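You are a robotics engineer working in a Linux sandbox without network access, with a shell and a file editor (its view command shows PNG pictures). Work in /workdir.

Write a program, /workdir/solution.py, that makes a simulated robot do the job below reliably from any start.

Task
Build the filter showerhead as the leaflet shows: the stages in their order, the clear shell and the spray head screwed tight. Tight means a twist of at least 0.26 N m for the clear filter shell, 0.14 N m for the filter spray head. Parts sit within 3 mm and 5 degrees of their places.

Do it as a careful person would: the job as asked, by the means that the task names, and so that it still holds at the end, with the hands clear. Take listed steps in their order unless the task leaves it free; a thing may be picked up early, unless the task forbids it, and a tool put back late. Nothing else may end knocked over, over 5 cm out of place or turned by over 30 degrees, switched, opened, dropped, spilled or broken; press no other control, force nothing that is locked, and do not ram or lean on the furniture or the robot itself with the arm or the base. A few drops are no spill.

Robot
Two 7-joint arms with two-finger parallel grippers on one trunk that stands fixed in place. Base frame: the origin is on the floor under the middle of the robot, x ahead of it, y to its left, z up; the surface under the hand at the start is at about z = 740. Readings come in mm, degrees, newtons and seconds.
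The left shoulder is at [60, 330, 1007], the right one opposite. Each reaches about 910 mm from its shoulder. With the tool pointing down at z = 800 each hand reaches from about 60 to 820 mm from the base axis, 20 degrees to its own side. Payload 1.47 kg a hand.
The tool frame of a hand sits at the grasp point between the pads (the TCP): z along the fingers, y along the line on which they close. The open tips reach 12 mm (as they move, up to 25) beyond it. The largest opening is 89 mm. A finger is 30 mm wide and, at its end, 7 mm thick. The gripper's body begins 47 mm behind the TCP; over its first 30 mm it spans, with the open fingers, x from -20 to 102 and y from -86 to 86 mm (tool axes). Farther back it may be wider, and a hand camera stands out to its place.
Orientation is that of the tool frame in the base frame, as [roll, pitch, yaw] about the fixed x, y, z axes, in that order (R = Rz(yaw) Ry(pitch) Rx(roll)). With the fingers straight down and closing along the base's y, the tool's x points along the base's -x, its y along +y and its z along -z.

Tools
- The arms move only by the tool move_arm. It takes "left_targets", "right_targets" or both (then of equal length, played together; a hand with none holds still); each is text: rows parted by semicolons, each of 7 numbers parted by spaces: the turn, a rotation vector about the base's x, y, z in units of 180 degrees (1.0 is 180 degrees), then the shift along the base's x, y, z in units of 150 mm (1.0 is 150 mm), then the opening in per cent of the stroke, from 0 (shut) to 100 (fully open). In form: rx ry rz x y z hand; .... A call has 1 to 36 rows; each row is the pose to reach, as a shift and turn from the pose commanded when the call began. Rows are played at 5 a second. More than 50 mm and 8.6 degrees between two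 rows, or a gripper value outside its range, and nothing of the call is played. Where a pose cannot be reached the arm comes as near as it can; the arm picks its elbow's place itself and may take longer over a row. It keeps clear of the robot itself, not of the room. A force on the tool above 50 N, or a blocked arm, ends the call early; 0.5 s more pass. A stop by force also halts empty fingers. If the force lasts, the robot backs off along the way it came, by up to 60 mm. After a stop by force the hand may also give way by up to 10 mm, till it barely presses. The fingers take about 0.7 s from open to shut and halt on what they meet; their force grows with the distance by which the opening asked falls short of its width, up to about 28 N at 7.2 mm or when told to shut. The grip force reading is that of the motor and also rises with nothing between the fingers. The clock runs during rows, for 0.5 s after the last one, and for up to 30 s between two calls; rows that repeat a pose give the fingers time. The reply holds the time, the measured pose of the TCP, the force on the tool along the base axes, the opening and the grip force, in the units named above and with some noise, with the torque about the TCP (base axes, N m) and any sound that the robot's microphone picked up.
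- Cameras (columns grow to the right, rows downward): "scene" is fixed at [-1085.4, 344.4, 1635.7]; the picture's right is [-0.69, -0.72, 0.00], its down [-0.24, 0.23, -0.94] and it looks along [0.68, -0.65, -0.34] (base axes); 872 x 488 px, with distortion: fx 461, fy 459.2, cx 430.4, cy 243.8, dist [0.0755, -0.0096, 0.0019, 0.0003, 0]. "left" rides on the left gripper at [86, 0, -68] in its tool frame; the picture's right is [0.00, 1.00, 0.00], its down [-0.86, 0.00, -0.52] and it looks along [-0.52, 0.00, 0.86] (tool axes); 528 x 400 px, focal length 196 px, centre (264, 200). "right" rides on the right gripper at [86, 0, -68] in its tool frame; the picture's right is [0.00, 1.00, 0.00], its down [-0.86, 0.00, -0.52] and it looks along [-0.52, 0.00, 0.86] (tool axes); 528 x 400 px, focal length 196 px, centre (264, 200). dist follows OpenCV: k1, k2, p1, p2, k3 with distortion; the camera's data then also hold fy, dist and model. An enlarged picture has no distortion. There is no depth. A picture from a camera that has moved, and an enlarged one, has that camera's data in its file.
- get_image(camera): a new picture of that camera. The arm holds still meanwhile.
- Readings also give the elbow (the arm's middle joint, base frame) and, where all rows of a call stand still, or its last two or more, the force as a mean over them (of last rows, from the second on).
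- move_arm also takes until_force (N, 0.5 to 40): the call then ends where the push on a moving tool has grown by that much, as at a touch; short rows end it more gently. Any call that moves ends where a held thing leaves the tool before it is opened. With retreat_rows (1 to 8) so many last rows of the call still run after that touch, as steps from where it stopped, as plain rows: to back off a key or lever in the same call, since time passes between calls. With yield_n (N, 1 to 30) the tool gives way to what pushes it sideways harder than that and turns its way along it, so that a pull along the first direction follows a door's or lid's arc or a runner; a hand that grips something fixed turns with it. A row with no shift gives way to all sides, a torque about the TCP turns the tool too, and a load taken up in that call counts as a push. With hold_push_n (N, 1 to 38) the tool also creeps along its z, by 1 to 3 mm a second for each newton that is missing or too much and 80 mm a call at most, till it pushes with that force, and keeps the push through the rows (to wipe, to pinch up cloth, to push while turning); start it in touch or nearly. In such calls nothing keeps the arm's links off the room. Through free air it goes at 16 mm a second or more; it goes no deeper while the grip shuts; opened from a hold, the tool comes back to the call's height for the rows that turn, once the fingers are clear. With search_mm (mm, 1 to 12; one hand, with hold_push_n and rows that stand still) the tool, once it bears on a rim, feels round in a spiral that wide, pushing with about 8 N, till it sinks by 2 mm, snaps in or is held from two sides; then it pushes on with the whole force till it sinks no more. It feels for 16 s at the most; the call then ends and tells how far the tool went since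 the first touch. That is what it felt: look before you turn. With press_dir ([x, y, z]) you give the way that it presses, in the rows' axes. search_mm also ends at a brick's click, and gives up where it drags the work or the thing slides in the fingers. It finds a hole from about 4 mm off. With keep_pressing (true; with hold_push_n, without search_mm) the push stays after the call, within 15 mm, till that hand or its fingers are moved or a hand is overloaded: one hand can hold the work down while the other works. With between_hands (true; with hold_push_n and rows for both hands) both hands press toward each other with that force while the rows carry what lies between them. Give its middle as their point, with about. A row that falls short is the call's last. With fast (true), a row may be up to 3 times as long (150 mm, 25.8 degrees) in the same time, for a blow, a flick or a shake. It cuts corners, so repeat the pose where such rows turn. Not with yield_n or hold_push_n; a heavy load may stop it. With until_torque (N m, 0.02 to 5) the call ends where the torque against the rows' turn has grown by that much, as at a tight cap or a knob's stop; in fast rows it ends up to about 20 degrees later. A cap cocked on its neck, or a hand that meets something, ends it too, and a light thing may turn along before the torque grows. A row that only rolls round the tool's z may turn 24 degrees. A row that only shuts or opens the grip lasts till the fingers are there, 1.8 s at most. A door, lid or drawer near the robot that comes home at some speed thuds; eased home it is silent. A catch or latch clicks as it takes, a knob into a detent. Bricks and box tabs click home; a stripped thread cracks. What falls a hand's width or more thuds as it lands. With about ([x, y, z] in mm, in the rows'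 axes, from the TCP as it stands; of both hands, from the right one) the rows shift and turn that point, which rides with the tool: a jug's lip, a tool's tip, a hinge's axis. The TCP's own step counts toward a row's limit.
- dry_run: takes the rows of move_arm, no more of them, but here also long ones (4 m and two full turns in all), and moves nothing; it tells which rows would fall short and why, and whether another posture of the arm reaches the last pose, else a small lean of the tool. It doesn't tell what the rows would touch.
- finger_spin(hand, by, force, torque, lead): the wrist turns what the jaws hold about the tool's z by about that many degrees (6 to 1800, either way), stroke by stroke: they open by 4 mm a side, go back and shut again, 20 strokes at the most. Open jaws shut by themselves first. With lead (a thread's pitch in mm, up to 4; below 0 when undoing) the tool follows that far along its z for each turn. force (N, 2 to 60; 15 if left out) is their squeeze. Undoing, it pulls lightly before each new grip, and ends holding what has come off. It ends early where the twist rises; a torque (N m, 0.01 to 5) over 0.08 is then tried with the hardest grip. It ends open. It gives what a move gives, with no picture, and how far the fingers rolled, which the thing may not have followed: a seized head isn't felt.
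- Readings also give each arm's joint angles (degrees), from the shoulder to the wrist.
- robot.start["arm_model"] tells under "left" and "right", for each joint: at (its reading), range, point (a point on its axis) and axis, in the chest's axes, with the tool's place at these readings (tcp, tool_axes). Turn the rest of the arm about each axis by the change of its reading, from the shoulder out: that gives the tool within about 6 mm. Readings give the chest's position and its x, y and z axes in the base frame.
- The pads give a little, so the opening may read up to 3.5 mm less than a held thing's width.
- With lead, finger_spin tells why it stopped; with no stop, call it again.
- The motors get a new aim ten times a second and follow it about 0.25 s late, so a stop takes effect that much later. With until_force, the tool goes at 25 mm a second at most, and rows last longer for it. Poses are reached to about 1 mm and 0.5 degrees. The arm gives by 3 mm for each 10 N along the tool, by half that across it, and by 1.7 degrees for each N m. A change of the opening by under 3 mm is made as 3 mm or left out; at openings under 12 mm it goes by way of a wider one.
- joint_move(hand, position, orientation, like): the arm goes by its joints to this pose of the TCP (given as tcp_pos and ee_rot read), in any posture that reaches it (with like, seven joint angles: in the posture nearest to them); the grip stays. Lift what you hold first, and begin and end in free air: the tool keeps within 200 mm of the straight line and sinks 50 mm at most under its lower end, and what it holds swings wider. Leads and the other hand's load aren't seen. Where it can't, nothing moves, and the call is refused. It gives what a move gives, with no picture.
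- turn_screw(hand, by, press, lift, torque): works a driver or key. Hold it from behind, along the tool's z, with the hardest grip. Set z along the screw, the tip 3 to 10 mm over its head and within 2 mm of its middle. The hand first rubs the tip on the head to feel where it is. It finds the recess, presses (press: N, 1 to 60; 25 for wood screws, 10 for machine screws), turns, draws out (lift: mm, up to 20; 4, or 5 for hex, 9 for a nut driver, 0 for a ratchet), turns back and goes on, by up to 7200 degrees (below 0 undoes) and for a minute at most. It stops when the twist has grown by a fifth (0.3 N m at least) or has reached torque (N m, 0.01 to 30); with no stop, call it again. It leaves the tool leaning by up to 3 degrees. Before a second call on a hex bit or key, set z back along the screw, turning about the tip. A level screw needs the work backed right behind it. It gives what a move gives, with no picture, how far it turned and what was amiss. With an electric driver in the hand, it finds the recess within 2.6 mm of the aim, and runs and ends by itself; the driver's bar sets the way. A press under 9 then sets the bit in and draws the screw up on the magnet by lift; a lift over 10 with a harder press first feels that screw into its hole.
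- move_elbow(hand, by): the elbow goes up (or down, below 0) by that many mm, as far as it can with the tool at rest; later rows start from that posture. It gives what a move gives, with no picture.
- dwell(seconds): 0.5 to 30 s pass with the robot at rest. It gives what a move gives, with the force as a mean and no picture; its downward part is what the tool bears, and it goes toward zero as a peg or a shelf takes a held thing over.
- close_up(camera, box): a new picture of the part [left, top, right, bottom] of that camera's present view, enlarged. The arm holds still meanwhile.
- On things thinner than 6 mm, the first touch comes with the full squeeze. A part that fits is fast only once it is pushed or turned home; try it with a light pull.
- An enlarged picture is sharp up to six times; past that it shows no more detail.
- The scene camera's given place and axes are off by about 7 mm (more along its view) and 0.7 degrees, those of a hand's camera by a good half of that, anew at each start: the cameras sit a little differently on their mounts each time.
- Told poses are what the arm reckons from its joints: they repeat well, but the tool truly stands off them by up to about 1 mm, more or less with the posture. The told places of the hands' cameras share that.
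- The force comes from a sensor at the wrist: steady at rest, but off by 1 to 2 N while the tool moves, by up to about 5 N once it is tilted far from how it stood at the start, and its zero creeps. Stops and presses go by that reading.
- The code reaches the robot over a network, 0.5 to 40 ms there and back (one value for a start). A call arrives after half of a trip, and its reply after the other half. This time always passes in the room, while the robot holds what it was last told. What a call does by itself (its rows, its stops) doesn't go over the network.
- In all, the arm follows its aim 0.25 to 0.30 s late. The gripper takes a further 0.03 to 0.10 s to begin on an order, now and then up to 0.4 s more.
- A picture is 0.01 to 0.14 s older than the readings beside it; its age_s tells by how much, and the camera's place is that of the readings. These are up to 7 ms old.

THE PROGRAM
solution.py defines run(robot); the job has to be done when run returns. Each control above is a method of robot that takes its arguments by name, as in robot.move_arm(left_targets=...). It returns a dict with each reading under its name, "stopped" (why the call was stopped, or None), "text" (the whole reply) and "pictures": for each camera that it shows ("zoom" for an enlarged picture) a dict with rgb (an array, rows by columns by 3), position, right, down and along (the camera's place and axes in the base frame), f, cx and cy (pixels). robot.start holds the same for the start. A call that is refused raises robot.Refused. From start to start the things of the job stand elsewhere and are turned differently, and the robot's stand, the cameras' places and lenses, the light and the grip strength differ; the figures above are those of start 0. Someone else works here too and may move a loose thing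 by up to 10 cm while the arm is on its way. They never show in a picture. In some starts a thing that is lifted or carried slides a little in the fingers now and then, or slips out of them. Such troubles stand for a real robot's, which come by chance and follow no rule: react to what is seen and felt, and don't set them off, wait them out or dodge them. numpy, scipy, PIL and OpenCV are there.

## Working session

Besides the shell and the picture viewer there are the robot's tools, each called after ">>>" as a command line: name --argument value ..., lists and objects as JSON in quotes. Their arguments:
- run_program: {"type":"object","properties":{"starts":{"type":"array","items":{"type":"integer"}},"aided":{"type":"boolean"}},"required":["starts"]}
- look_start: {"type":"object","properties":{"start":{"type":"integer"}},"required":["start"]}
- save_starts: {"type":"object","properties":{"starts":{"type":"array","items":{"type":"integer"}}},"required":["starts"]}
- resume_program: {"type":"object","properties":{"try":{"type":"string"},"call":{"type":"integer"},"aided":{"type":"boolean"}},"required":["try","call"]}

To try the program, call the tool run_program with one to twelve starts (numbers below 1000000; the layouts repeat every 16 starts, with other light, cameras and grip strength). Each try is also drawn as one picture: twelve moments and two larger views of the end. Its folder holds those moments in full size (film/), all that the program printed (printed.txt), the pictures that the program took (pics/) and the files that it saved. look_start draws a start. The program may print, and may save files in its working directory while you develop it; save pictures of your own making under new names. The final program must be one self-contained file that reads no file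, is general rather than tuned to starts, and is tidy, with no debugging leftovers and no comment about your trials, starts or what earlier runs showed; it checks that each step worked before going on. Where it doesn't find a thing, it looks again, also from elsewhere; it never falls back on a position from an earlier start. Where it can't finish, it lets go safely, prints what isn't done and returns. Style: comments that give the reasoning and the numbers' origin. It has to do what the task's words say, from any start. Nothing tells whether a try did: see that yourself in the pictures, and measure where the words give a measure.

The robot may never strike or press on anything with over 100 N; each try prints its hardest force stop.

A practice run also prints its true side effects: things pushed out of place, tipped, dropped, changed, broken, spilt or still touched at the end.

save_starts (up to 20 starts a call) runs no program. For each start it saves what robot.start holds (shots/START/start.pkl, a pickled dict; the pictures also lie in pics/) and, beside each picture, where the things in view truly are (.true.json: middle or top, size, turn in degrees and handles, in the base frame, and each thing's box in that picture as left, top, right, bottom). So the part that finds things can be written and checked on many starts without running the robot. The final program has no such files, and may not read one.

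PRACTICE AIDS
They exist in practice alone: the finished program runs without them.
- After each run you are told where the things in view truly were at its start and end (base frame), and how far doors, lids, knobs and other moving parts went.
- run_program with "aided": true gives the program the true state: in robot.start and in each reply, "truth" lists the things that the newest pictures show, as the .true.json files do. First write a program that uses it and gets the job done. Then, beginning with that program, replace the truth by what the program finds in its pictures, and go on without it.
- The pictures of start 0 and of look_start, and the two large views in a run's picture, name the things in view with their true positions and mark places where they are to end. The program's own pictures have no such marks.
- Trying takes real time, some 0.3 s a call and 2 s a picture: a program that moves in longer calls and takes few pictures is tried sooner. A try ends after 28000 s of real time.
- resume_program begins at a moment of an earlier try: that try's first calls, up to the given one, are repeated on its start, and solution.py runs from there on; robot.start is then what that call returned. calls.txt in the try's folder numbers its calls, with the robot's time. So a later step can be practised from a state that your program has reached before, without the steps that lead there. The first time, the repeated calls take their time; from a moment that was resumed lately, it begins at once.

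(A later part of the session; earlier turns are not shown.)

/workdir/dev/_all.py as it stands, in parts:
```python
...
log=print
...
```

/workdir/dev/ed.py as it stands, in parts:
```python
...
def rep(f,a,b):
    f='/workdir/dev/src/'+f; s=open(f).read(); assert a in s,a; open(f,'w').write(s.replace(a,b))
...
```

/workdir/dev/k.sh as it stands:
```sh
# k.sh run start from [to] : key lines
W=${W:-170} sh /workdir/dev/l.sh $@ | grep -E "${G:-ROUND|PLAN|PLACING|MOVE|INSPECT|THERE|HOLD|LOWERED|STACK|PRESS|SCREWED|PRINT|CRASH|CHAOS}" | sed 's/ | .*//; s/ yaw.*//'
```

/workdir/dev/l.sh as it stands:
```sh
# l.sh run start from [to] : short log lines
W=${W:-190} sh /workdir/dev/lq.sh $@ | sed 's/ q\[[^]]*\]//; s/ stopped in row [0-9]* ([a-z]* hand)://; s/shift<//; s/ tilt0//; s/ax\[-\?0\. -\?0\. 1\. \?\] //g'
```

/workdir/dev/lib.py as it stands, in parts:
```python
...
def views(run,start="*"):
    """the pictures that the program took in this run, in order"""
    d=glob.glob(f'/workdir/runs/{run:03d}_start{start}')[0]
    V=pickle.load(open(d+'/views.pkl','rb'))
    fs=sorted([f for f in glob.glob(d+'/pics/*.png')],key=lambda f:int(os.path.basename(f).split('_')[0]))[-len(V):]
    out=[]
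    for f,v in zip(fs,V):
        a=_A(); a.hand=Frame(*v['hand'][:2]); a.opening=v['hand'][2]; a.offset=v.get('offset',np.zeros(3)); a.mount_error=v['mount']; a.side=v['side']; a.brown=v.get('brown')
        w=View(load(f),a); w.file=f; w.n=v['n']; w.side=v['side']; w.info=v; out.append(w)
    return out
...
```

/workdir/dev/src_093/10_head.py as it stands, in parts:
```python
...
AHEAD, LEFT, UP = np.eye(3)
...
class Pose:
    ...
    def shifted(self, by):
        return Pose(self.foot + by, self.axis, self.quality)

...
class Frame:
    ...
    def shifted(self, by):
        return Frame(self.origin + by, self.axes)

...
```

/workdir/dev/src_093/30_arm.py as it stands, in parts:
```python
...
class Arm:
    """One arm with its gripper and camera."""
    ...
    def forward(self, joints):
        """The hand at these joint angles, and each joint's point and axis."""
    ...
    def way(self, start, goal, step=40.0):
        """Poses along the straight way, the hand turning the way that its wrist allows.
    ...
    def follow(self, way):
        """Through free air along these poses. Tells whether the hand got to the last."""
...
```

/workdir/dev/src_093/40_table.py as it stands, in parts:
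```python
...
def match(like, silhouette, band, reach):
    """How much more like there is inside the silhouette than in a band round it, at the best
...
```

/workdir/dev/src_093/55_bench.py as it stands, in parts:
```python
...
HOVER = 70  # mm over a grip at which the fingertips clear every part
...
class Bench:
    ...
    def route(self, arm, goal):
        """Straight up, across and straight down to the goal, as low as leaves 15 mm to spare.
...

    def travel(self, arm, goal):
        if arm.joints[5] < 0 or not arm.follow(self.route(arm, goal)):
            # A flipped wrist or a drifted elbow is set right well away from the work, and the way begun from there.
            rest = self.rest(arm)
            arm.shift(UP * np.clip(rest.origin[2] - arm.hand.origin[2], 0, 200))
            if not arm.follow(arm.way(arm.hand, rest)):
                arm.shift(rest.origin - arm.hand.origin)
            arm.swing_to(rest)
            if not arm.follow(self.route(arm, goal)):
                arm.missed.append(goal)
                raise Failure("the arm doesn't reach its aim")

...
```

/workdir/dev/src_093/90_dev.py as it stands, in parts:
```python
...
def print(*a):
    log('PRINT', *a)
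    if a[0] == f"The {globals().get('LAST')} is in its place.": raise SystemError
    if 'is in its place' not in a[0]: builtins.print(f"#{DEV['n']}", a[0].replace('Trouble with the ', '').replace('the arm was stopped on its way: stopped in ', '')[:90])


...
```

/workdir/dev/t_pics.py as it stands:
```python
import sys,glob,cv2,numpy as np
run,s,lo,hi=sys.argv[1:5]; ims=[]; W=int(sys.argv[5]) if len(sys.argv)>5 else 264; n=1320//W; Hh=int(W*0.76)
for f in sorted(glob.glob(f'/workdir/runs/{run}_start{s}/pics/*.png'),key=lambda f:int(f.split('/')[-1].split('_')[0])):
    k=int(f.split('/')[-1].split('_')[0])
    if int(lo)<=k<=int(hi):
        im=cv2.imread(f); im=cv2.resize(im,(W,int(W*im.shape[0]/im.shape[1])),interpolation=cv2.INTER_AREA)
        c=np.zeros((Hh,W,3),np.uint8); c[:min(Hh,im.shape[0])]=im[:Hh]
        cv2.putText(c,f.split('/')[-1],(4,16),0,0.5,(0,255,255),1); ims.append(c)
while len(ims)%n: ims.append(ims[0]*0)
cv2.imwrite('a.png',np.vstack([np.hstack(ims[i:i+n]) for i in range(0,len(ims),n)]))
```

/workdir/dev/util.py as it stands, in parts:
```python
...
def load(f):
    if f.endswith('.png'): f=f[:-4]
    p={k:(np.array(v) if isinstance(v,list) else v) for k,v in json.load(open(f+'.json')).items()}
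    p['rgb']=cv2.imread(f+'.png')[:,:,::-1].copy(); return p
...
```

View /workdir/dev/a.png

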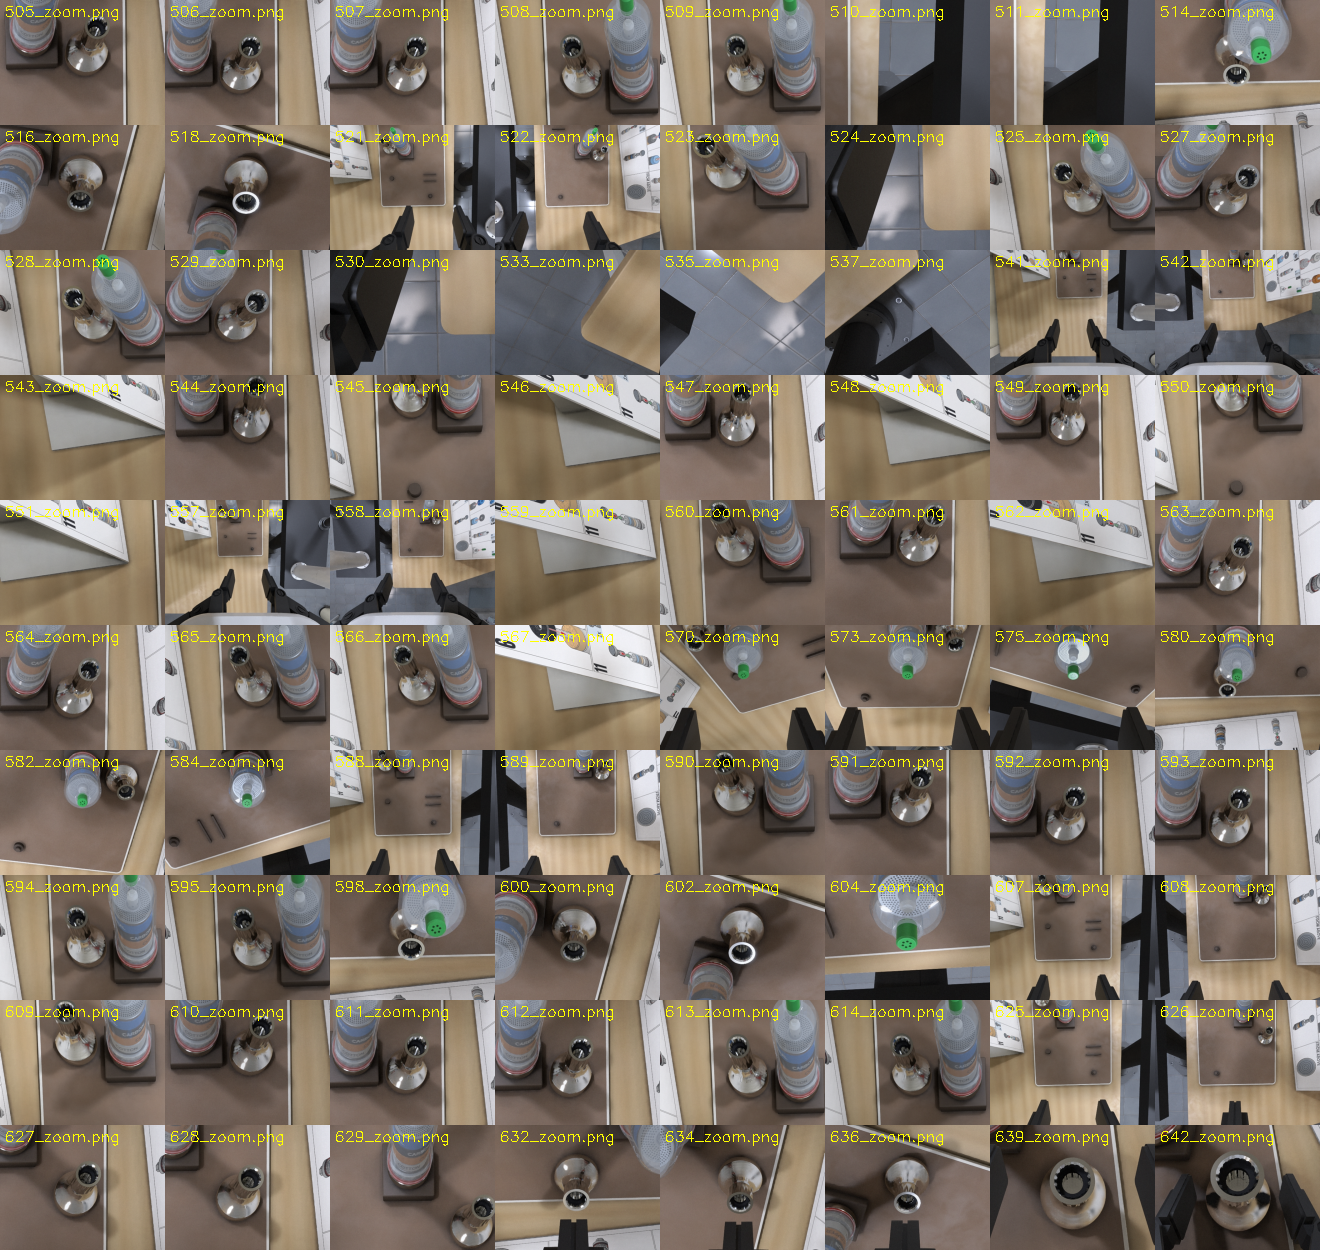

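```bash
cd /workdir/dev; python - <<'E'
from ed import *
rep(B,'''    def travel(self, arm, goal):
        if arm.joints[5] < 0 or not arm.follow(self.route(arm, goal)):
            # A flipped wrist or a drifted elbow is set right well away from the work, and the way begun from there.
            rest = self.rest(arm)
''','''    def travel(self, arm, goal):
        rest = self.rest(arm)
        # A wrist that has bent back a little on the way down recovers on the way up.
        while -20 < arm.joints[5] < 0 and arm.hand.origin[2] < rest.origin[2] - HOVER:
            if not arm.follow(arm.way(arm.hand, arm.hand.shifted(UP * HOVER), 15)):
                break
        if arm.joints[5] < 0 or not arm.follow(self.route(arm, goal)):
            # A flipped wrist or a drifted elbow is set right well away from the work, and the way begun from there.
''')
E
sh build.sh; python t_pics.py 096 814 478 504 264; cat src/40_table.py src/35_parts.py
```

```text
unknown attrs: []
unused: [] []
# ----------------------------------------------------------------- the table

# The board's frame lies in the middle of its top. Its blocks, as middle, half sizes and top:
# the board itself, the socket's block, the seal's two rails and three pegs.
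BLOCKS = np.array([(0, 0, 160, 265, 0), (25, 0, 36, 36, 16), (-85, 109, 31, 2.5, 7), (-85, 141, 31, 2.5, 7),
                   (-85, 215, 10, 10, 8), (-85, -215, 10, 10, 8), (100, 125, 10, 10, 8)])
TABLE_TOP = -8.0  # the board is 8 mm thick
STRAY = 250  # mm beyond the board up to which parts are sought; the arms reach no farther
SOCKET = np.array([25, 0, 16.0])  # the middle of its rim
SEATED = 2  # mm over its seat up to which a part counts as in its place; the task allows 3
BORDER = *rectangle(0, AHEAD, LEFT, 156.2, 261.2), 1, 0.7  # the inner edge of the board's white border

# The leaflet measures 420 by 300 mm and leans back by 30 degrees; its frame lies on the table, 5 mm under its edge.
SHEET_UP = turn(LEFT * 30) @ UP
SHEET_MIDDLE = SHEET_UP * 155
SHEET = *rectangle(SHEET_MIDDLE, LEFT, SHEET_UP, -210, -150), 2, 0.4  # negative sizes: the light side is inside
STAGE_PANELS = ((-80, 233), (-161, 233), (161, 145), (81, 145))  # the new part in steps 4 to 7: leftward, upward
# The stages' printed tint(), less the paper's.
PRINTED = {"cotton": (0, 0, -0.3), "copper": (0.4, -0.57, -0.8), "carbon": (0, 0, -1.3), "mineral": (-0.5, 0.35, -0.7)}



class Table:
    """What is known of the things on the table."""

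    def __init__(self, board):
        self.board = board
        self.leaflet = None
        self.loose = {}  # part: pose
        self.built = []  # the parts that are in their places
        self.fast = set()  # the parts that the hand has felt come home
        self.refuted = collections.defaultdict(list)  # part: poses that a closer look has belied

    def supposing(self, built, moved):
        """The table as it would be with these parts built, and with others moved (to None: taken away)."""
        other = copy.copy(self)
        other.built = built
        other.loose = {part: pose for part, pose in {**self.loose, **moved}.items() if pose and part not in built}
        return other

    def seat(self, part):
        return Pose(self.board.world(SOCKET * [1, 1, 0] + UP * part.seat))

    def top(self):
        """The height of the highest point of what is built, or of the empty socket's rim."""
        return self.board.origin[2] + max([SOCKET[2]] + [part.seat + part.shape.height for part in self.built])

    def things(self, *without):
        placed = {**self.loose, **{part: self.seat(part) for part in self.built}}
        return [(part, pose) for part, pose in placed.items() if part not in without]

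    def under(self, part):
        """What is built, if a loose part lies on that; else nothing."""
        return self.built if norm((self.loose[part].foot - self.seat(part).foot)[:2]) < 20 else []

    def ground(self, points):
        """The height of the table, or of the board and its blocks, under each point."""
        over = (abs(self.board.local(points)[..., None, :2] - BLOCKS[:, :2]) <= BLOCKS[:, 2:4]).all(-1)
        return self.board.origin[2] + np.where(over, BLOCKS[:, 4], TABLE_TOP).max(-1)

    def set_down(self, shape, pose):
        """The pose, raised or lowered till the part just touches the ground."""
        points = shape.cloud(pose)
        return pose.shifted(UP * (self.ground(points) - points[:, 2]).max())

    def room(self, part, spots):
        """How far these spots are from the other things, the blocks, the work and the leaflet.
        The higher a thing is, the less its distance counts."""
        local = self.board.local(spots)[:, :2]
        blocks = norm(np.maximum(abs(local[:, None] - BLOCKS[1:, :2]) - BLOCKS[1:, 2:4], 0)).min(1)
        others = [norm((spots - pose.at(other.shape.height / 2))[:, :2]) for other, pose in self.things(part)]
        return np.min([2.2 * blocks, 0.6 * norm(local - SOCKET[:2]), -self.leaflet.local(spots)[:, 0], *others], 0)

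    def free_places(self, part, tilt):
        """Poses with this tilt in which the part rests at the roomiest spot of either half of the board."""
        spots = grid(195, 5, AHEAD * 0.45)
        room = self.room(part, self.board.world(spots))
        spots = [self.board.world(spots[(room * (side * spots[:, 1] > 0)).argmax()]) for side in (1, -1)]
        return [self.set_down(part.shape, Pose(spot - axis * part.shape.height / 2, axis))
                for spot in spots for axis in attitudes(tilt, 45)]

    def resting(self, shape, pose):
        """How a part may rest about here: level on any ground within 6 mm, or, where it
        overhangs a step, tipped any way that brings its middle lower than it was on the step."""
        middle = shape.height / 2
        heights = {round(self.set_down(shape, pose.shifted(by)).foot[2], 1) for by in grid(6, 6)}
        tipped = [self.set_down(shape, pose.turned(level(way) * tilt, pose.at(middle)).shifted(level(way - 90) * 4))
                  for way in range(0, 360, 30) for tilt in (8, 16, 24)]
        return ([pose.shifted(UP * (height - pose.foot[2])) for height in heights],
                [p for p in tipped if p.at(middle)[2] < max(heights) + pose.axis[2] * middle - 0.5])

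    def examine(self, part, view, rough):
        """The exact pose of a loose part, from a close picture and a rough pose."""
        shape, view, middle = part.shape, view.among(self.things(part)), part.shape.height / 2
        step = np.degrees(3 / max(middle, shape.radius))  # this turn moves its ends by 3 mm
        lying = abs(rough.axis[2]) < 0.7
        if lying:
            ends = [rough] if shape.reversible else [rough, rough.reversed(shape.height)]
            starts = [pose for end in ends for pose in search(
                shape, view, [end.turned(UP * step * k, end.at(middle)) for k in range(-4, 5)], grid(16, 2), 1.5)[:1]]
        else:
            starts = [rough.turned(swing(rough.axis, UP * np.sign(rough.axis[2])), rough.at(middle))]
        flat, tipped = ([rough], []) if angle(rough.axis, UP) < 4 else ([], [rough])  # a shadow may mislead the search
        for start in starts:
            levels, tips = self.resting(shape, start)
            flat += search(shape, view, levels, grid(9, 1.1))[:2]
            tipped += search(shape, view, tips, grid(9, 1.1))[:2]
        flat = [fit(shape, [view], pose, (3, 3, 0.5), 0.7 * step if lying else 0.1) for pose in flat]
        tipped = [fit(shape, [view], pose, (3, 3, 1), 3) for pose in tipped]
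        # A free tilt always fits a little better, so it has to fit clearly better.
        return max(flat + tipped, key=lambda pose: pose.quality + 0.06 * (pose in flat))

    def drift(self, view, before):
        """How far from its noted place a close picture shows what is built; None if it doesn't show.
        before: more parts that may be in front of it, with their poses."""
        stack, seat, view = Stack(self.built), self.seat(self.built[0]), view.among({**self.loose, **before}.items())
        pose = fit(stack, [view], search(stack, view, [seat], grid(6, 0.75))[0], (2, 2, 0.4), 0.3)
        middle = self.built[-1].seat / 2 + 44  # about the middle of its widest parts, where the fit is best
        log('LOCATE', pose.at(middle) - seat.at(middle), pose, versus(self.built[0], pose))  #DEV
        return pose.at(middle) - seat.at(middle) if pose.quality > 0.8 * SURE else None

    def on_stack(self, part, views):
        """The pose in which the last picture shows the part on what is built; None if it doesn't."""
        seat, shape = self.seat(part), part.shape
        if shape is SEAL:  # the flange under it has nearly the same outline, and the seal may sit steeply cocked
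            sights = [(view, self.drift(view, {part: seat})) for view in views]
            pose = trace_seal(part, [(view, drift) for view, drift in sights if drift is not None], seat)
            log('STACK', part.name, pose.foot - seat.foot, pose, versus(part, pose))  #DEV
            return pose if pose.quality > SURE else None
        drift = self.supposing(self.built + [part], {}).drift(views[-1], {}) if views[1:] else None
        if drift is not None:  # where the first look has failed, the board may have been nudged
            self.board, seat = self.board.shifted(drift * [1, 1, 0]), seat.shifted(drift * [1, 1, 0])
        view = views[-1].among(self.things())
        poses = [seat.shifted(UP * z) for z in np.arange(0, self.top() - seat.foot[2] + 2)]
        starts = search(shape, view, poses, grid(1, 1))[:3]
        pose = clearest(fit(shape, [view], start, (0.3, 0.3, 3), 1.5) for start in starts)
        inside = view.silhouette(part.coloured, pose) > 0
        coloured = shape is SHELL or view.likeness(part)[inside].sum() > 0.4 * inside.sum()  # the shell is clear
        log('STACK', part.name, pose.foot - seat.foot, pose, versus(part, pose), coloured)  #DEV
        return pose if coloured and pose.quality > SURE and pose.foot[2] > seat.foot[2] - 2.5 else None

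    def seated(self, part, pose):
        """A part that has been felt home gets the benefit of the millimetre and degree by which a look may err.
        One that merely drops into place needn't have been felt, if it shows clearly."""
        felt = part in self.fast
        return (pose.foot[2] - self.seat(part).foot[2] < SEATED + felt and angle(pose.axis, UP) < 4 + felt
                and (felt or pose.quality > SURE + 0.15 and not part.thread and part.shape is not SEAL))

    def brown(self, view):
        """The board's tint in a picture of the table."""
        points = self.board.world(grid(250, 12, AHEAD * 0.6))
        return np.median(tint(view.colours(points))[view.shows(points)], 0)

    def appearance(self, part, axis, view):
        """The shape by which the part shows in a picture of the table, and how much like it each pixel is."""
        like = view.likeness(part)
        if not part.mirrors(axis):
            return part.coloured, like
        # Chrome has no colour of its own, but unlike shadows and edges its gleams vary in every direction.
        size = 3 + int(4 / self.grain(view))
        gleams = cv2.cornerMinEigenVal(np.float32(view.hues()[1]), size)
        gleams = np.float32(gleams > max(0.025 ** 2, 6 * np.percentile(gleams, 40)))  # well over the sensor's grain
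        return part.shape, np.maximum(like, 0.7 * cv2.erode(cv2.dilate(gleams, disc(size)), disc(1.5 * size)))

    def grain(self, view):
        return view.grain(view.on_level(view.middle, self.board.origin[2]))

    def still_there(self, part, view):
        """Whether a picture of the table shows the part where it was last seen."""
        pose, grain = self.loose[part], self.grain(view)
        shape, like = self.appearance(part, pose.axis, view)
        merit, by = match(like, view.silhouette(shape, pose), 2 + 5 / grain, 8)
        if merit: log('   still', part.name, round(merit, 2), round(norm(by) * grain, 1))  #DEV
        return merit > 0.3 and norm(by) * grain < 4

    def spot(self, part, view, tilt):
        """Rough poses with this tilt in which the part would account for a patch in a picture of the table."""
        axes, middle, grain = attitudes(tilt, 10), part.shape.height / 2, self.grain(view)
        shape, like = self.appearance(part, axes[0], view)
        # Where other things are known to show, a colour says little either way.
        if self.leaflet:
            cv2.fillConvexPoly(like, cv2.convexHull(view.project(self.leaflet.world(SHEET[0])).astype(np.int32)), 0.4)
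        for other, pose in self.things(part):
            like[view.silhouette(other.shape, pose) > 0] *= 0.3
        size = part.shape.radius / grain
        patches = cv2.GaussianBlur(like, (0, 0), 0.75 * size) - cv2.GaussianBlur(like, (0, 0), 1.5 * size)
        # The table's wood is brown like the board, unlike the floor and the robot beyond its edge.
        on_table = cv2.GaussianBlur(np.float32(view.hues()[0] == "brown"), (0, 0), 35 / grain) > 0.25
        rows, columns = np.nonzero((patches == cv2.dilate(patches, disc(size))) & (patches > 0.015) & on_table)
        seeds, reach = np.c_[columns, rows][np.argsort(-patches[rows, columns])], BLOCKS[0, 2:4] + STRAY
        seeds = [seed for seed in seeds
                 if (abs(self.board.local(view.on_level(seed, self.board.origin[2]))[:2]) < reach).all()]
        found = []
        for seed in seeds[:8]:
            matches = []
            for axis in axes:
                pose = self.set_down(part.shape, Pose(view.on_level(seed, self.board.origin[2]) - axis * middle, axis))
                patch = shape.cloud(pose).mean(0)
                pose = pose.shifted(view.on_level(seed, patch[2]) - patch)
                merit, by = match(like, view.silhouette(shape, pose), 2 + 5 / grain, int(size) + 2)
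                place = view.on_level(view.project(pose.at(middle)) + by, pose.at(middle)[2])
                matches.append(Pose(place - axis * middle, axis, merit))
            found.append(clearest(matches))
        return [pose for pose in found if pose.quality > 0.3 and view.shows(shape.cloud(pose)).mean() > 0.8]


def read_leaflet(view, leaflet):
    """The stages' names in the order of the leaflet's steps 4 to 7; None if they don't all show clearly.
    Each of these panels shows the new stage in full colour, with bare paper on both sides of it."""
    misfits = []
    for u, v in STAGE_PANELS:
        patch = LEFT * u + SHEET_UP * v + grid(6, 1, LEFT * 2, SHEET_UP)
        stage, paper = (np.median(tint(view.colours(leaflet.world(points))), 0)
                        for points in (patch, np.r_[patch + LEFT * 32, patch - LEFT * 32]))
        misfits.append({name: norm(stage - paper - colour) for name, colour in PRINTED.items()})
    worst, order = min((max(panel[name] for panel, name in zip(misfits, order)), order)
                       for order in itertools.permutations(PRINTED))
    log('   panels', round(worst, 2), order, *[np.array([*m.values()]) for m in misfits])  #DEV
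    return order if worst < 0.3 else None  # a third of the least difference between two of the colours


def match(like, silhouette, band, reach):
    """How much more like there is inside the silhouette than in a band round it, at the best
    shift within reach, and that shift. All in pixels."""
    if not silhouette.any():
        return 0.0, np.zeros(2)
    around = cv2.dilate(silhouette, disc(band)) - cv2.dilate(silhouette, disc(1))
    x, y, width, height = cv2.boundingRect(around | silhouette)
    weights = (silhouette / silhouette.sum() - around / around.sum())[y:y + height, x:x + width]
    window = np.pad(like, reach, "edge")[y:y + height + 2 * reach, x:x + width + 2 * reach]
    _, merit, _, place = cv2.minMaxLoc(cv2.matchTemplate(window, weights.astype(np.float32), cv2.TM_CCORR))
    return merit, np.array(place) - reach


# ----------------------------------------------------------------- the parts

def hold(lean, point, height):
    """A way to hold a part, as its pose in the tool frame: it is upright while the hand leans so,
    and its axis passes through the point at this height over its foot."""
    axis = UP @ tool(0, lean)
    return Pose(np.array(point) - axis * height, axis)


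def by_tips(width, lowest, leans):
    """Holds in which the pads reach down to this height over the part's foot. The more the
    hand leans, the nearer to the pads' low corner the part sits, so that they still overlap it."""
    return [hold(lean, (x, 0, tip(width)), lowest + (16 - abs(x)) * np.sin(np.radians(abs(lean))))
            for lean, x in zip(leans, np.clip(np.array(leans) / 2.2, -15, 15))]


def by_wall(depth, lean):
    """Holds of the soft seal, which would fold in a grip across it. The pads' corners pinch its wall
    (26.8 mm from its axis) and reach depth below its middle; a whole edge would pull it straight."""
    t = np.radians(-lean)
    return [hold(lean, (depth / np.sin(t) / 2 - 16, side, tip(4) - depth / np.cos(t) / 2), 2) for side in (26.8, -26.8)]


class Part:
    """A part of the kit.
    width: what the opening reads while it is held.
    seat: the height of its foot over the base's foot, once it is in its place.
    fall: how far above its seat it may be let go, where the hand can't reach deeper and the tube guides it.
    hue, brightness: its colour (see HUES), and the range of tint()'s third number less the board's.
    speckle: the range of its pattern's strength (see looks_right).
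    coloured: the piece of it that has this colour.
    tilts: the angles from upright at which its axis can rest, from the one it is laid out with to the most awkward.
    waist: the height at which it is held for moving it from one of these to another.
    drop: how far above the ground it may then be let go.
    slide: how far it can slide in the fingers and still be held, if that is more than the usual clearance."""
    hue, brightness, speckle, tilts, thread = "grey", (-0.3, 9), (0, 9), (0,), None
    waist = fall = drop = slide = 0

    def __init__(self, name, shape, width, holds, **traits):
        self.name, self.shape, self.coloured, self.width, self.holds = name, shape, shape, width, holds
        vars(self).update(traits)

    def moving_holds(self):
        """Its usual holds, and holds from every direction: by the pads' middle,
        or near one of their corners for when the ground is close."""
        places = ((0, min(10, self.shape.radius / 2)), (-11, 4), (11, 4)) if self.waist else ()
        points = [(x, 0, tip(self.width) - depth) for x, depth in places]
        return self.holds + [hold(lean, point, self.waist) for point in points for lean in range(-165, 180, 15)]

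    def mirrors(self, axis):
        """Whether it lies so that mostly its chrome shows."""
        return self.coloured is not self.shape and axis[2] < 0.9

    def looks_right(self, view, pose):
        """Whether a close picture shows its colour at this pose, and its pattern: only the dark
        holes tell a steel screen from the cotton stage. For chrome, the outline has to do."""
        millimetre = 1 / view.grain(pose.foot)
        inside = cv2.erode(view.silhouette(self.coloured, pose), disc(millimetre)) > 0
        if self.mirrors(pose.axis) or not inside.any():
            return self.mirrors(pose.axis)
        brightness = tint(view.rgb)[..., 2]
        dark, light = np.percentile((brightness - cv2.GaussianBlur(brightness, (0, 0), millimetre))[inside], [20, 80])
        log('     like', view.likeness(self)[inside].mean().round(2), 'speckle', (light - dark).round(3))  #DEV
        return view.likeness(self)[inside].mean() > 0.5 and self.speckle[0] <= light - dark < self.speckle[1]


# lead: mm a turn. length: mm from the first touch to the seat. tight: the twist that the task asks for.
Thread = collections.namedtuple("Thread", "lead length tight")
LEANS = (0, -15, 15, -30, 30)
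STAGES = {"cotton": dict(speckle=(0, 0.18)), "copper": dict(hue="orange", brightness=(-9, 9)),
          "carbon": dict(brightness=(-9, 0.15)), "mineral": dict(hue="blue", brightness=(-9, 9))}


def kit(stages):
    """The parts in the leaflet's order, given that of the four stages. Their seats follow from their heights."""
    def screen(name, seat):
        holds = by_tips(44.7, -2.5, LEANS) + by_tips(44.7, 0, LEANS)  # the latter are for a screen that is off its peg
        return Part(name, SCREEN, 44.7, holds, seat=seat, fall=14, speckle=(0.18, 9))

    # The leaning hand lets the tube pass between palm and camera. The shallow holds are for a seal off its rails.
    seal_holds = by_wall(5.5, -48) + by_wall(5.5, -35) + by_wall(2.2, -48)
    # From above for turning the shell; from the side for taking it as it lies and standing it up.
    shell_holds = [hold(lean, 0 * UP, 80) for lean in LEANS] + [
        hold(lean, 0 * UP, 60 if lean < 0 else 76) for lean in (-80, -70, 80, -60, 70, 60)]
    restrictor_holds = by_tips(13.4, 10, LEANS + (-45, 45)) + [  # the latter are for a restrictor that lies on its side
        hold(lean, (16 * np.sign(lean), 0, tip(13.4) - 4), 10) for lean in (-85, -90, 85, 90)]
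    return [
        Part("base", BASE, 12, [hold(lean, 0 * UP, 90) for lean in LEANS], seat=0, speckle=(0, 0.08),
             coloured=BASE_BOSS, tilts=(0, 52, 104.5), waist=75, slide=40),
        Part("seal", SEAL, 4, seal_holds, seat=30, fall=20, hue="red", brightness=(-9, 9)),
        screen("lower screen", 44),
        *(Part(name + " stage", STAGE, 44.9, by_tips(44.9, 3, LEANS), seat=48 + 14 * k, fall=14, tilts=(0, 90), waist=7,
               **STAGES[name]) for k, name in enumerate(stages)),
        screen("upper screen", 104),
        Part("shell", SHELL, 54, shell_holds, seat=34, speckle=(0, 0.08), tilts=(91, 0), waist=55, slide=20,
             thread=Thread(3.0, 9, 0.26)),
        Part("restrictor", RESTRICTOR, 13.4, restrictor_holds, seat=138, hue="green", brightness=(-9, 9),
             tilts=(0, 90, 180), waist=5, drop=6),
        Part("spray head", HEAD, 57.6, [hold(lean, UP * 6, 58) for lean in LEANS], seat=136, speckle=(0.07, 0.3),
             coloured=HEAD_FACE, tilts=(0, 75, 180), waist=57, thread=Thread(1.8, 7, 0.14))]
```

View /workdir/dev/a.png

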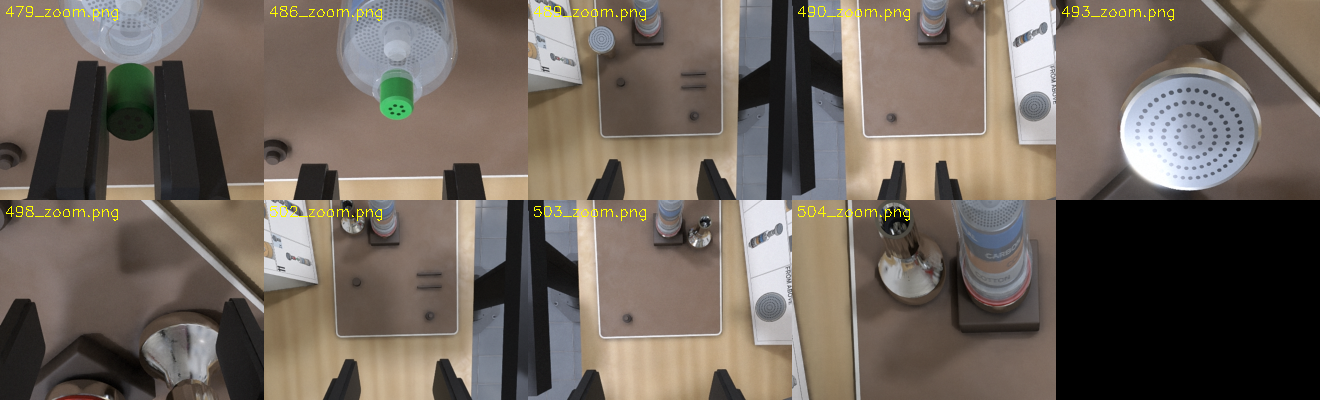

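>>> run_program --starts '[75003,814,712]' --aided true

```text
start 75003: the program ran to its end; ended at 1014 s after 602 calls; force stops 0; side effects: none; picture: runs/102_start75003/film.png
truly, at the start (base frame, mm): shower filter base middle [294.0, -84.0, 809.0], turned -26.0 degrees; filter housing seal middle [359.0, 84.0, 757.0], turned -90.0 degrees; steel filter screen middle [359.0, 175.0, 758.0], turned -90.0 degrees; cotton filter stage middle [512.0, -214.0, 755.0], turned 38.0 degrees; copper filter stage middle [503.0, 284.0, 747.0], turned -125.0 degrees; carbon filter stage middle [287.0, 75.0, 755.0], turned 104.0 degrees; mineral filter stage middle [475.0, 104.0, 755.0], turned 76.0 degrees; steel filter screen middle [359.0, -255.0, 758.0], turned -90.0 degrees; flow restrictor middle [325.0, -24.0, 757.0], turned -178.0 degrees; clear filter shell middle [546.0, -24.0, 776.0], turned 90.0 degrees; filter spray head middle [573.0, 65.0, 780.0], turned -178.0 degrees; brown work board middle [444.0, -40.0, 752.0], turned -90.0 degrees; shower filter leaflet middle [751.0, 8.0, 873.0], turned -91.0 degrees
truly, at the end (base frame, mm): shower filter base middle [469.0, -40.0, 809.0], turned -33.0 degrees; filter housing seal middle [470.0, -40.0, 780.0], turned -15.0 degrees; steel filter screen middle [469.0, -40.0, 854.0], turned -92.0 degrees; cotton filter stage middle [470.0, -40.0, 803.0], turned 34.0 degrees; copper filter stage middle [470.0, -40.0, 817.0], turned -128.0 degrees; carbon filter stage middle [470.0, -40.0, 831.0], turned 102.0 degrees; mineral filter stage middle [470.0, -40.0, 845.0], turned 43.0 degrees; steel filter screen middle [470.0, -40.0, 794.0], turned 67.0 degrees; flow restrictor middle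 [469.0, -40.0, 895.0], turned -177.0 degrees; clear filter shell middle [469.0, -40.0, 837.0], turned 99.0 degrees; filter spray head middle [469.0, -40.0, 916.0], turned -180.0 degrees
#493 The shell is tightened with 0.55 N m.
#598 The spray head is tightened with 0.34 N m.
#600 The showerhead is built.
602 calls 140 pictures 1403 s, cpu 83

start 814: the program ran to its end; ended at 957 s after 550 calls; force stops 0; side effects: none; picture: runs/102_start814/film.png
truly, at the start (base frame, mm): shower filter base middle [456.0, -64.0, 809.0], turned -76.0 degrees; filter housing seal middle [403.0, 82.0, 757.0], turned -89.0 degrees; steel filter screen middle [401.0, 172.0, 758.0], turned -89.0 degrees; cotton filter stage middle [489.0, -276.0, 755.0], turned -3.0 degrees; copper filter stage middle [586.0, 233.0, 753.0], turned -115.0 degrees; carbon filter stage middle [341.0, -234.0, 755.0], turned 35.0 degrees; mineral filter stage middle [493.0, 94.0, 755.0], turned -89.0 degrees; steel filter screen middle [410.0, -258.0, 758.0], turned -89.0 degrees; flow restrictor middle [375.0, -48.0, 757.0], turned -89.0 degrees; clear filter shell middle [613.0, -147.0, 776.0], turned 121.0 degrees; filter spray head middle [615.0, 13.0, 780.0], turned -152.0 degrees; brown work board middle [491.0, -41.0, 752.0], turned -89.0 degrees
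truly, at the end (base frame, mm): shower filter base middle [516.0, -40.0, 809.0], turned -92.0 degrees; filter housing seal middle [516.0, -40.0, 780.0], turned -106.0 degrees; steel filter screen middle [516.0, -40.0, 854.0], turned -102.0 degrees; cotton filter stage middle [516.0, -40.0, 803.0], turned -11.0 degrees; copper filter stage middle [516.0, -40.0, 817.0], turned -122.0 degrees; carbon filter stage middle [516.0, -40.0, 831.0], turned 22.0 degrees; mineral filter stage middle [516.0, -40.0, 845.0], turned -72.0 degrees; flow restrictor middle [516.0, -40.0, 895.0], turned -91.0 degrees; clear filter shell middle [516.0, -40.0, 837.0], turned 44.0 degrees; filter spray head middle [516.0, -40.0, 916.0], turned -109.0 degrees
#351 shell: row 7 (right hand): the held thing left the tool; the commanded pose is now the mea
#442 The shell is tightened with 0.48 N m.
#546 The spray head is tightened with 0.27 N m.
#548 The showerhead is built.
550 calls 137 pictures 1259 s, cpu 90

start 712: the program ran to its end; ended at 1001 s after 554 calls; force stops 0; side effects: none; picture: runs/102_start712/film.png
truly, at the start (base frame, mm): shower filter base middle [419.0, -40.0, 809.0], turned -90.0 degrees; filter housing seal middle [309.0, 84.0, 757.0], turned -90.0 degrees; steel filter screen middle [309.0, 175.0, 758.0], turned -90.0 degrees; cotton filter stage middle [309.0, -337.0, 747.0], turned -146.0 degrees; copper filter stage middle [536.0, 290.0, 747.0], turned -147.0 degrees; carbon filter stage middle [390.0, -198.0, 755.0], turned 32.0 degrees; mineral filter stage middle [412.0, 252.0, 747.0], turned -63.0 degrees; steel filter screen middle [309.0, -255.0, 758.0], turned -90.0 degrees; flow restrictor middle [364.0, -36.0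, 757.0], turned 120.0 degrees; clear filter shell middle [505.0, -50.0, 776.0], turned -70.0 degrees; filter spray head middle [486.0, 56.0, 780.0], turned -35.0 degrees; brown work board middle [394.0, -40.0, 752.0], turned -90.0 degrees; shower filter leaflet middle [719.0, -95.0, 873.0], turned -98.0 degrees
truly, at the end (base frame, mm): shower filter base middle [419.0, -40.0, 809.0], turned -93.0 degrees; filter housing seal middle [419.0, -40.0, 780.0], turned -16.0 degrees; steel filter screen middle [419.0, -40.0, 794.0], turned -125.0 degrees; cotton filter stage middle [420.0, -40.0, 803.0], turned 178.0 degrees; copper filter stage middle [420.0, -40.0, 817.0], turned -151.0 degrees; carbon filter stage middle [419.0, -39.0, 831.0], turned 27.0 degrees; mineral filter stage middle [419.0, -39.0, 845.0], turned -69.0 degrees; steel filter screen middle [419.0, -39.0, 854.0], turned -95.0 degrees; flow restrictor middle [419.0, -40.0, 895.0], turned 42.0 degrees; clear filter shell middle [419.0, -40.0, 837.0], turned 91.0 degrees; filter spray head middle [419.0, -40.0, 916.0], turned -53.0 degrees
#445 The shell is tightened with 0.49 N m.
#550 The spray head is tightened with 0.31 N m.
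#552 The showerhead is built.
554 calls 114 pictures 1293 s, cpu 74
```

```bash
cd /workdir; grep -c "swing_to<travel" runs/102*/log.txt; grep -A6 "PLACING seal" runs/102_start75003/log.txt | cut -c1-200; grep -A6 "PLACING restrictor" runs/102_start712/log.txt | cut -c1-200; cd dev; sh k.sh 102 814 335 400 | cut -c1-170
```

```text
runs/102_start712/log.txt:0
runs/102_start75003/log.txt:0
runs/102_start814/log.txt:0
#145 PLACING seal 64 winding 90 fall 15.1
#146       follow<travel<vantage<locate_stack r t219.9/231 p[345.3 107.9 872.9] w165 tilt48 F[-0.4 -0.3  0.3] T[0.01 0.04 0.01] op3.2 g23.7 q[-35 -47 104 141  18   3  52]
#147       follow<travel<vantage<locate_stack r t224.8/237 p[402.8 -46.9 928.3] w90 tilt48 F[-0.2  0.2 -0.1] T[-0.03  0.   -0.03] op2.9 g24.4 q[-74  57  96 149 -29  23 -48]
#148       follow<travel<vantage<locate_stack r t225.9/239 p[403.  -47.  918.3] w90 tilt48 F[-0.3  0.1 -0.1] T[-0.01  0.   -0.03] op2.9 g23.9 q[-73  56  94 149 -30  21 -48]
#149       picture 69 locate_stack right
#149 LOCATE [0.27 0.49 0.29] [469.8 -40.  748. ] ax[-0. -0.  1.] q0.69 ERR[ 0.6 -0.2  0. ] true tilt 0 yaw -30.0
#150       follow<travel<insert<advance r t229.9/245 p[442.2 -46.4 841.5] w90 tilt48 F[-0.2  0.   0.1] T[-0.03  0.01 -0.03] op2.9 g23.8 q[-60  59  76 142 -32  15 -56]
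#461 PLACING restrictor 47 winding 90 fall 0.0
#462       follow<travel<vantage<locate_stack r t838.4/949 p[394.2 -33.2 956.3] w61 tilt10 F[-0.4  0.7  0. ] T[-0.1  -0.05 -0.01] op13.2 g20.7 q[-42 -19  82 120  10  64 -85]
#463       follow<travel<vantage<locate_stack r t841.4/953 p[420.1 -32.6 952.8] w90 tilt45 F[-0.5  0.3  0.2] T[ 0.01 -0.04  0.04] op13.2 g20.8 q[-80 -52 109  86   9  99 -63]
#464       picture 104 locate_stack right
#464 LOCATE [-1.02  1.57 -0.77] [418.9 -37.7 747.3] ax[-0. -0.  1.] q0.80 ERR[-0.1  2.2 -0.7] true tilt 0 yaw -93.0
#465       follow<travel<insert<advance r t843.0/956 p[419.  -31.3 951.8] w90 tilt45 F[-0.2  0.8 -0.1] T[-0.08 -0.01  0.  ] op13.2 g20.6 q[-79 -52 109  86   9  98 -63]
#466       picture 105 check_hold right
#337 STACK upper screen [-0.2 -0.96 1.49] [515.9 -41.2 853.4] q0.83 ERR[-0.1 -0.2 1.4] true tilt 0
#337 PRINT The upper screen is in its place.
#342 PLAN shell right 126 hold [74.8 0. 13.2] ax[-0.98 0. -0.17] q0.00 winding 240 gap 72
#345 INSPECT shell [627.6 -201.1 777.4] ax[-0.49 0.87 -0.02] q0.77 -> [627.9 -202.3 777.4] ax[-0.49 0.87 -0.02] q0.88 ERR[-0.3 0.1 0.1] true tilt 92
#348 THERE [0.42 0.08 0.24] [628.3 -202.2 777.6] ax[-0.49 0.87 -0.02] q0.94 ERR[0.1 0.2 0.3] true tilt 92
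#350 PLACING shell 75 winding 75 fall 0.0
#351 PRINT Trouble with the shell: the arm was stopped on its way: the held thing left the tool; the commanded pose is now the measured one
#355 STACK shell [-0.55 0.86 -1.42] [515.5 -39.4 780.5] ax[0.03 -0.01 1. ] q0.31 ERR[-76.9 124. 60. ] true tilt 92
#358 STACK shell [-1.35 0.78 0.4 ] [514.7 -39.5 782.3] ax[0.03 0.01 1. ] q0.35 ERR[-77.8 125. 61.8] true tilt 92
#361 STACK shell [-0.18 -1.74 9.72] [515.9 -42. 791.6] ax[0.01 0.01 1. ] q0.29 ERR[-77.7 122.5 71.1] true tilt 92
#369 ROUND shell [515.9 -40.1 776.3] ax[0.37 0.05 0.93] q0.34 ERR[-57.6 126.5 51.9] true tilt 92
#376 STACK upper screen [0.25 0.98 0.56] [516.3 -39.3 852.5] q0.87 ERR[0.3 1.7 0.5] true tilt 0
#376 PRINT The upper screen is in its place.
#381 PLAN shell right 125 hold [74.8 0. 13.2] ax[-0.98 0. -0.17] q0.00 winding 216 gap 72
#383 INSPECT shell [638.2 -195. 778.2] ax[-0.81 0.59 -0.03] q0.86 -> [638.9 -195.9 777.9] ax[-0.81 0.59 -0.03] q0.79 ERR[-0. 0.6 0.2] true tilt 92
#386 THERE [-0.07 -0.03 -0.04] [638.8 -196. 777.8] ax[-0.81 0.59 -0.03] q0.93 ERR[-0.1 0.6 0.3] true tilt 92
#388 PLACING shell 75 winding 75 fall 0.0
#393 HOLD shell [515.6 -38.9 910.5] q0.93 -> [515.5 -39.7 910.1] q0.71 ERR[0.4 0.6 -0.4] true tilt 0
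#397 LOWERED shell short -0.4 ERR[-0.2 1.1 0. ] true tilt 0
```

```bash
cd /workdir/dev; cat lib.py | head -60; cat > t_elbow.py <<'E'
from lib import *
import re,glob,pickle
for d in sys.argv[1:]:
  for f in sorted(glob.glob(f'/workdir/runs/{d}*/log.txt')):
    m=pickle.load(open(f.replace('log.txt','views.pkl'),'rb'))[0]['model']
    A={}
    for s in ('left','right'):
        a=Arm.__new__(Arm); a.model={k:np.array(v) for k,v in m[s].items()}; a.chest=np.array([0,0,1007.]); A[s[0]]=a
    rows=[]
    for l in open(f):
        g=re.match(r'#(\d+)\s+(\S+) ([lr]) t.* q\[([^\]]*)\]',l)
        if g:
            q=np.array(g[4].split(),float); h,P,_=A[g[3]].forward(q); rows.append((P[3][2],g[1],g[2],g[3],q,P[3].round(),P[5].round()))
    rows.sort(key=lambda r:r[0]); print(f.split('/')[-2],*rows[0][1:])
E
OMP_NUM_THREADS=1 python t_elbow.py 102 094
```

```text
import pickle,json,glob,os,sys
_src=''.join(''.join(l for l in open(f) if 'trace(' not in l) for f in sorted(glob.glob('/workdir/dev/src/[1-8]*.py')))
open('/workdir/dev/_all.py','w').write(_src+'\nlog=print\nversus=lambda *a:""\n')
from _all import *
from util import load,proj,ortho
np.set_printoptions(suppress=True, precision=2, linewidth=200)
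class Fake:
    def __init__(s,n): s.start=pickle.load(open(f'/workdir/shots/{n}/start.pkl','rb'))
def truth(n):
    T={}
    for m,c in [(m,c) for m in (n%16+16,n%16,n) for c in ('scene','left','right')]:
        for t in json.load(open(f'/workdir/shots/{m}/pics/000_{c}.true.json'))['things']:
            k=t['name'].split(); k=k[0] if k[-1]=='stage' else k[-1]
            if k=='board' and t['centre'][2]<700: continue
            if k=='screen': T.setdefault('screens',{})[t['centre'][1]>-40]=t
            else: T[k]=t
    for i,(c,t) in enumerate(sorted(T.pop('screens').items(),key=lambda q:-q[0])): T[f'screen{i}']=t
    return T
class _A: pass
def views(run,start="*"):
    """the pictures that the program took in this run, in order"""
    d=glob.glob(f'/workdir/runs/{run:03d}_start{start}')[0]
    V=pickle.load(open(d+'/views.pkl','rb'))
    fs=sorted([f for f in glob.glob(d+'/pics/*.png')],key=lambda f:int(os.path.basename(f).split('_')[0]))[-len(V):]
    out=[]
    for f,v in zip(fs,V):
        a=_A(); a.hand=Frame(*v['hand'][:2]); a.opening=v['hand'][2]; a.offset=v.get('offset',np.zeros(3)); a.mount_error=v['mount']; a.side=v['side']; a.brown=v.get('brown')
        w=View(load(f),a); w.file=f; w.n=v['n']; w.side=v['side']; w.info=v; out.append(w)
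    return out
def draw(v,items=(),s=2,label=None):
    im=cv2.resize(v.rgb[:,:,::-1].astype(np.uint8),None,fx=s,fy=s,interpolation=cv2.INTER_CUBIC)
    for shape,pose in items:
        p=shape.outline(pose,v.eye,2)[0] if shape is not None else pose
        for q,ok in zip(v.project(p),v.shows(p)):
            cv2.circle(im,tuple(np.round((q*s-.5)*8).astype(int).tolist()),6,(0,255,0) if ok else (0,0,255),-1,cv2.LINE_AA,3)
    cv2.putText(im,label or f'#{v.n} '+os.path.basename(v.file),(3,14),0,.5,(0,255,255),1)
    return im
def mont(ims,cols,f='a.png'):
    ims=[cv2.resize(i,ims[0].shape[1::-1]) for i in ims]
    while len(ims)%cols: ims.append(ims[0]*0)
    cv2.imwrite('/workdir/dev/'+f,np.vstack([np.hstack(ims[r:r+cols]) for r in range(0,len(ims),cols)]))
LEAF={0:(853,-19,-82),1:(754,7,-97),3:(820,10,-102),4:(899,-7,-94),5:(732,-96,-92),6:(749,-10,-93),7:(850,-3,-94),8:(719,-95,-98),9:(844,-38,-96),10:(822,73,-91),11:(751,8,-91),12:(893,-152,-89),13:(682,-2,-92),14:(812,-107,-82),15:(695,13,-84)}
def data(n): return views(35 if n<4 else 36,n)
def cdata(n):
    V=data(n); M=pickle.load(open('/workdir/dev/mounts.pkl','rb'))
    for v in V: v.remount(M[n,v.side])
    return V
K=kit(['cotton','copper','carbon','mineral']); KN={p.name:p for p in K}
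def table_of(v):
    i=v.info; t=Table(Frame(*i['board'])); t.leaflet=Frame(*i['leaflet']); t.built=K[:i['built']]; t.loose={KN[k]:Pose(*p) for k,p in i['loose'].items()}; return t
102_start712 47 follow<travel<overlook<survey r [-100.   76.  129.  122.  -32.   95.  -50.] [  52. -609. 1110.] [ 334. -494. 1284.]
102_start75003 443 shift<lower<insert<advance r [ 44.  62.  24.  70. -66. 125. 149.] [ 247. -119. 1102.] [376. 172. 953.]
102_start814 397 shift<lower<insert<advance r [ 38.  68.  34.  61. -80. 130. -38.] [ 269. -130. 1076.] [414. 169. 963.]
094_start720 245 follow<travel<vantage<seen_on_stack l [ 45.  61.  20.  34. -30.  95. -60.] [ 245.  119. 1106.] [ 458. -155. 1160.]
094_start721 373 shift<lower<insert<advance r [ 57.  68.   9.  52. -60. 125. -43.] [ 212.  -81. 1069.] [365. 218. 967.]
094_start722 339 shift<lower<insert<advance l [ 32.  51.  23.  61. -19.  71. -38.] [ 268.  176. 1154.] [ 497.  -88. 1114.]
094_start723 117 follow<travel<vantage<seen_on_stack r [33. 56. -1. 40.  5. 97. 18.] [ 289. -182. 1127.] [ 583.    5. 1169.]
094_start724 263 shift<lower<come_down<pick r [ 27.  64.  -8.  52.  22.  56. -62.] [ 318. -207. 1089.] [ 636.  -79. 1010.]
094_start726 416 shift<lower<insert<advance r [ 42.  60.  28.  71. -68. 126. -32.] [ 249. -126. 1113.] [372. 173. 977.]
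094_start727 398 shift<lower<insert<advance r [ -40.   72.   63.   98.   24.   54. -118.] [ 309. -478. 1075.] [ 568. -288.  933.]
094_start729 430 follow<travel<vantage<seen_on_stack r [ 45.  55.  12.  35. -22.  99. -54.] [ 243. -132. 1133.] [ 464.  129. 1213.]
094_start730 262 follow<travel<vantage<seen_on_stack r [ 46.  59.  11.  33. -19. 100. -39.] [ 246. -123. 1114.] [ 468.  140. 1181.]
094_start731 449 shift<grip<release<insert r [-57.  73.  76. 128. -17.  34. -84.] [ 257. -540. 1081.] [ 450. -271.  963.]
094_start732 523 shift<lower<come_down<pick l [ 16.  62.  17.  52.  -1.  61. -66.] [ 327.  237. 1100.] [ 636.   81. 1040.]
094_start735 498 follow<travel<park<use r [-110.   75.  139.  128.  -44.  114.  -85.] [  -1. -598. 1121.] [ 266. -475. 1314.]
```

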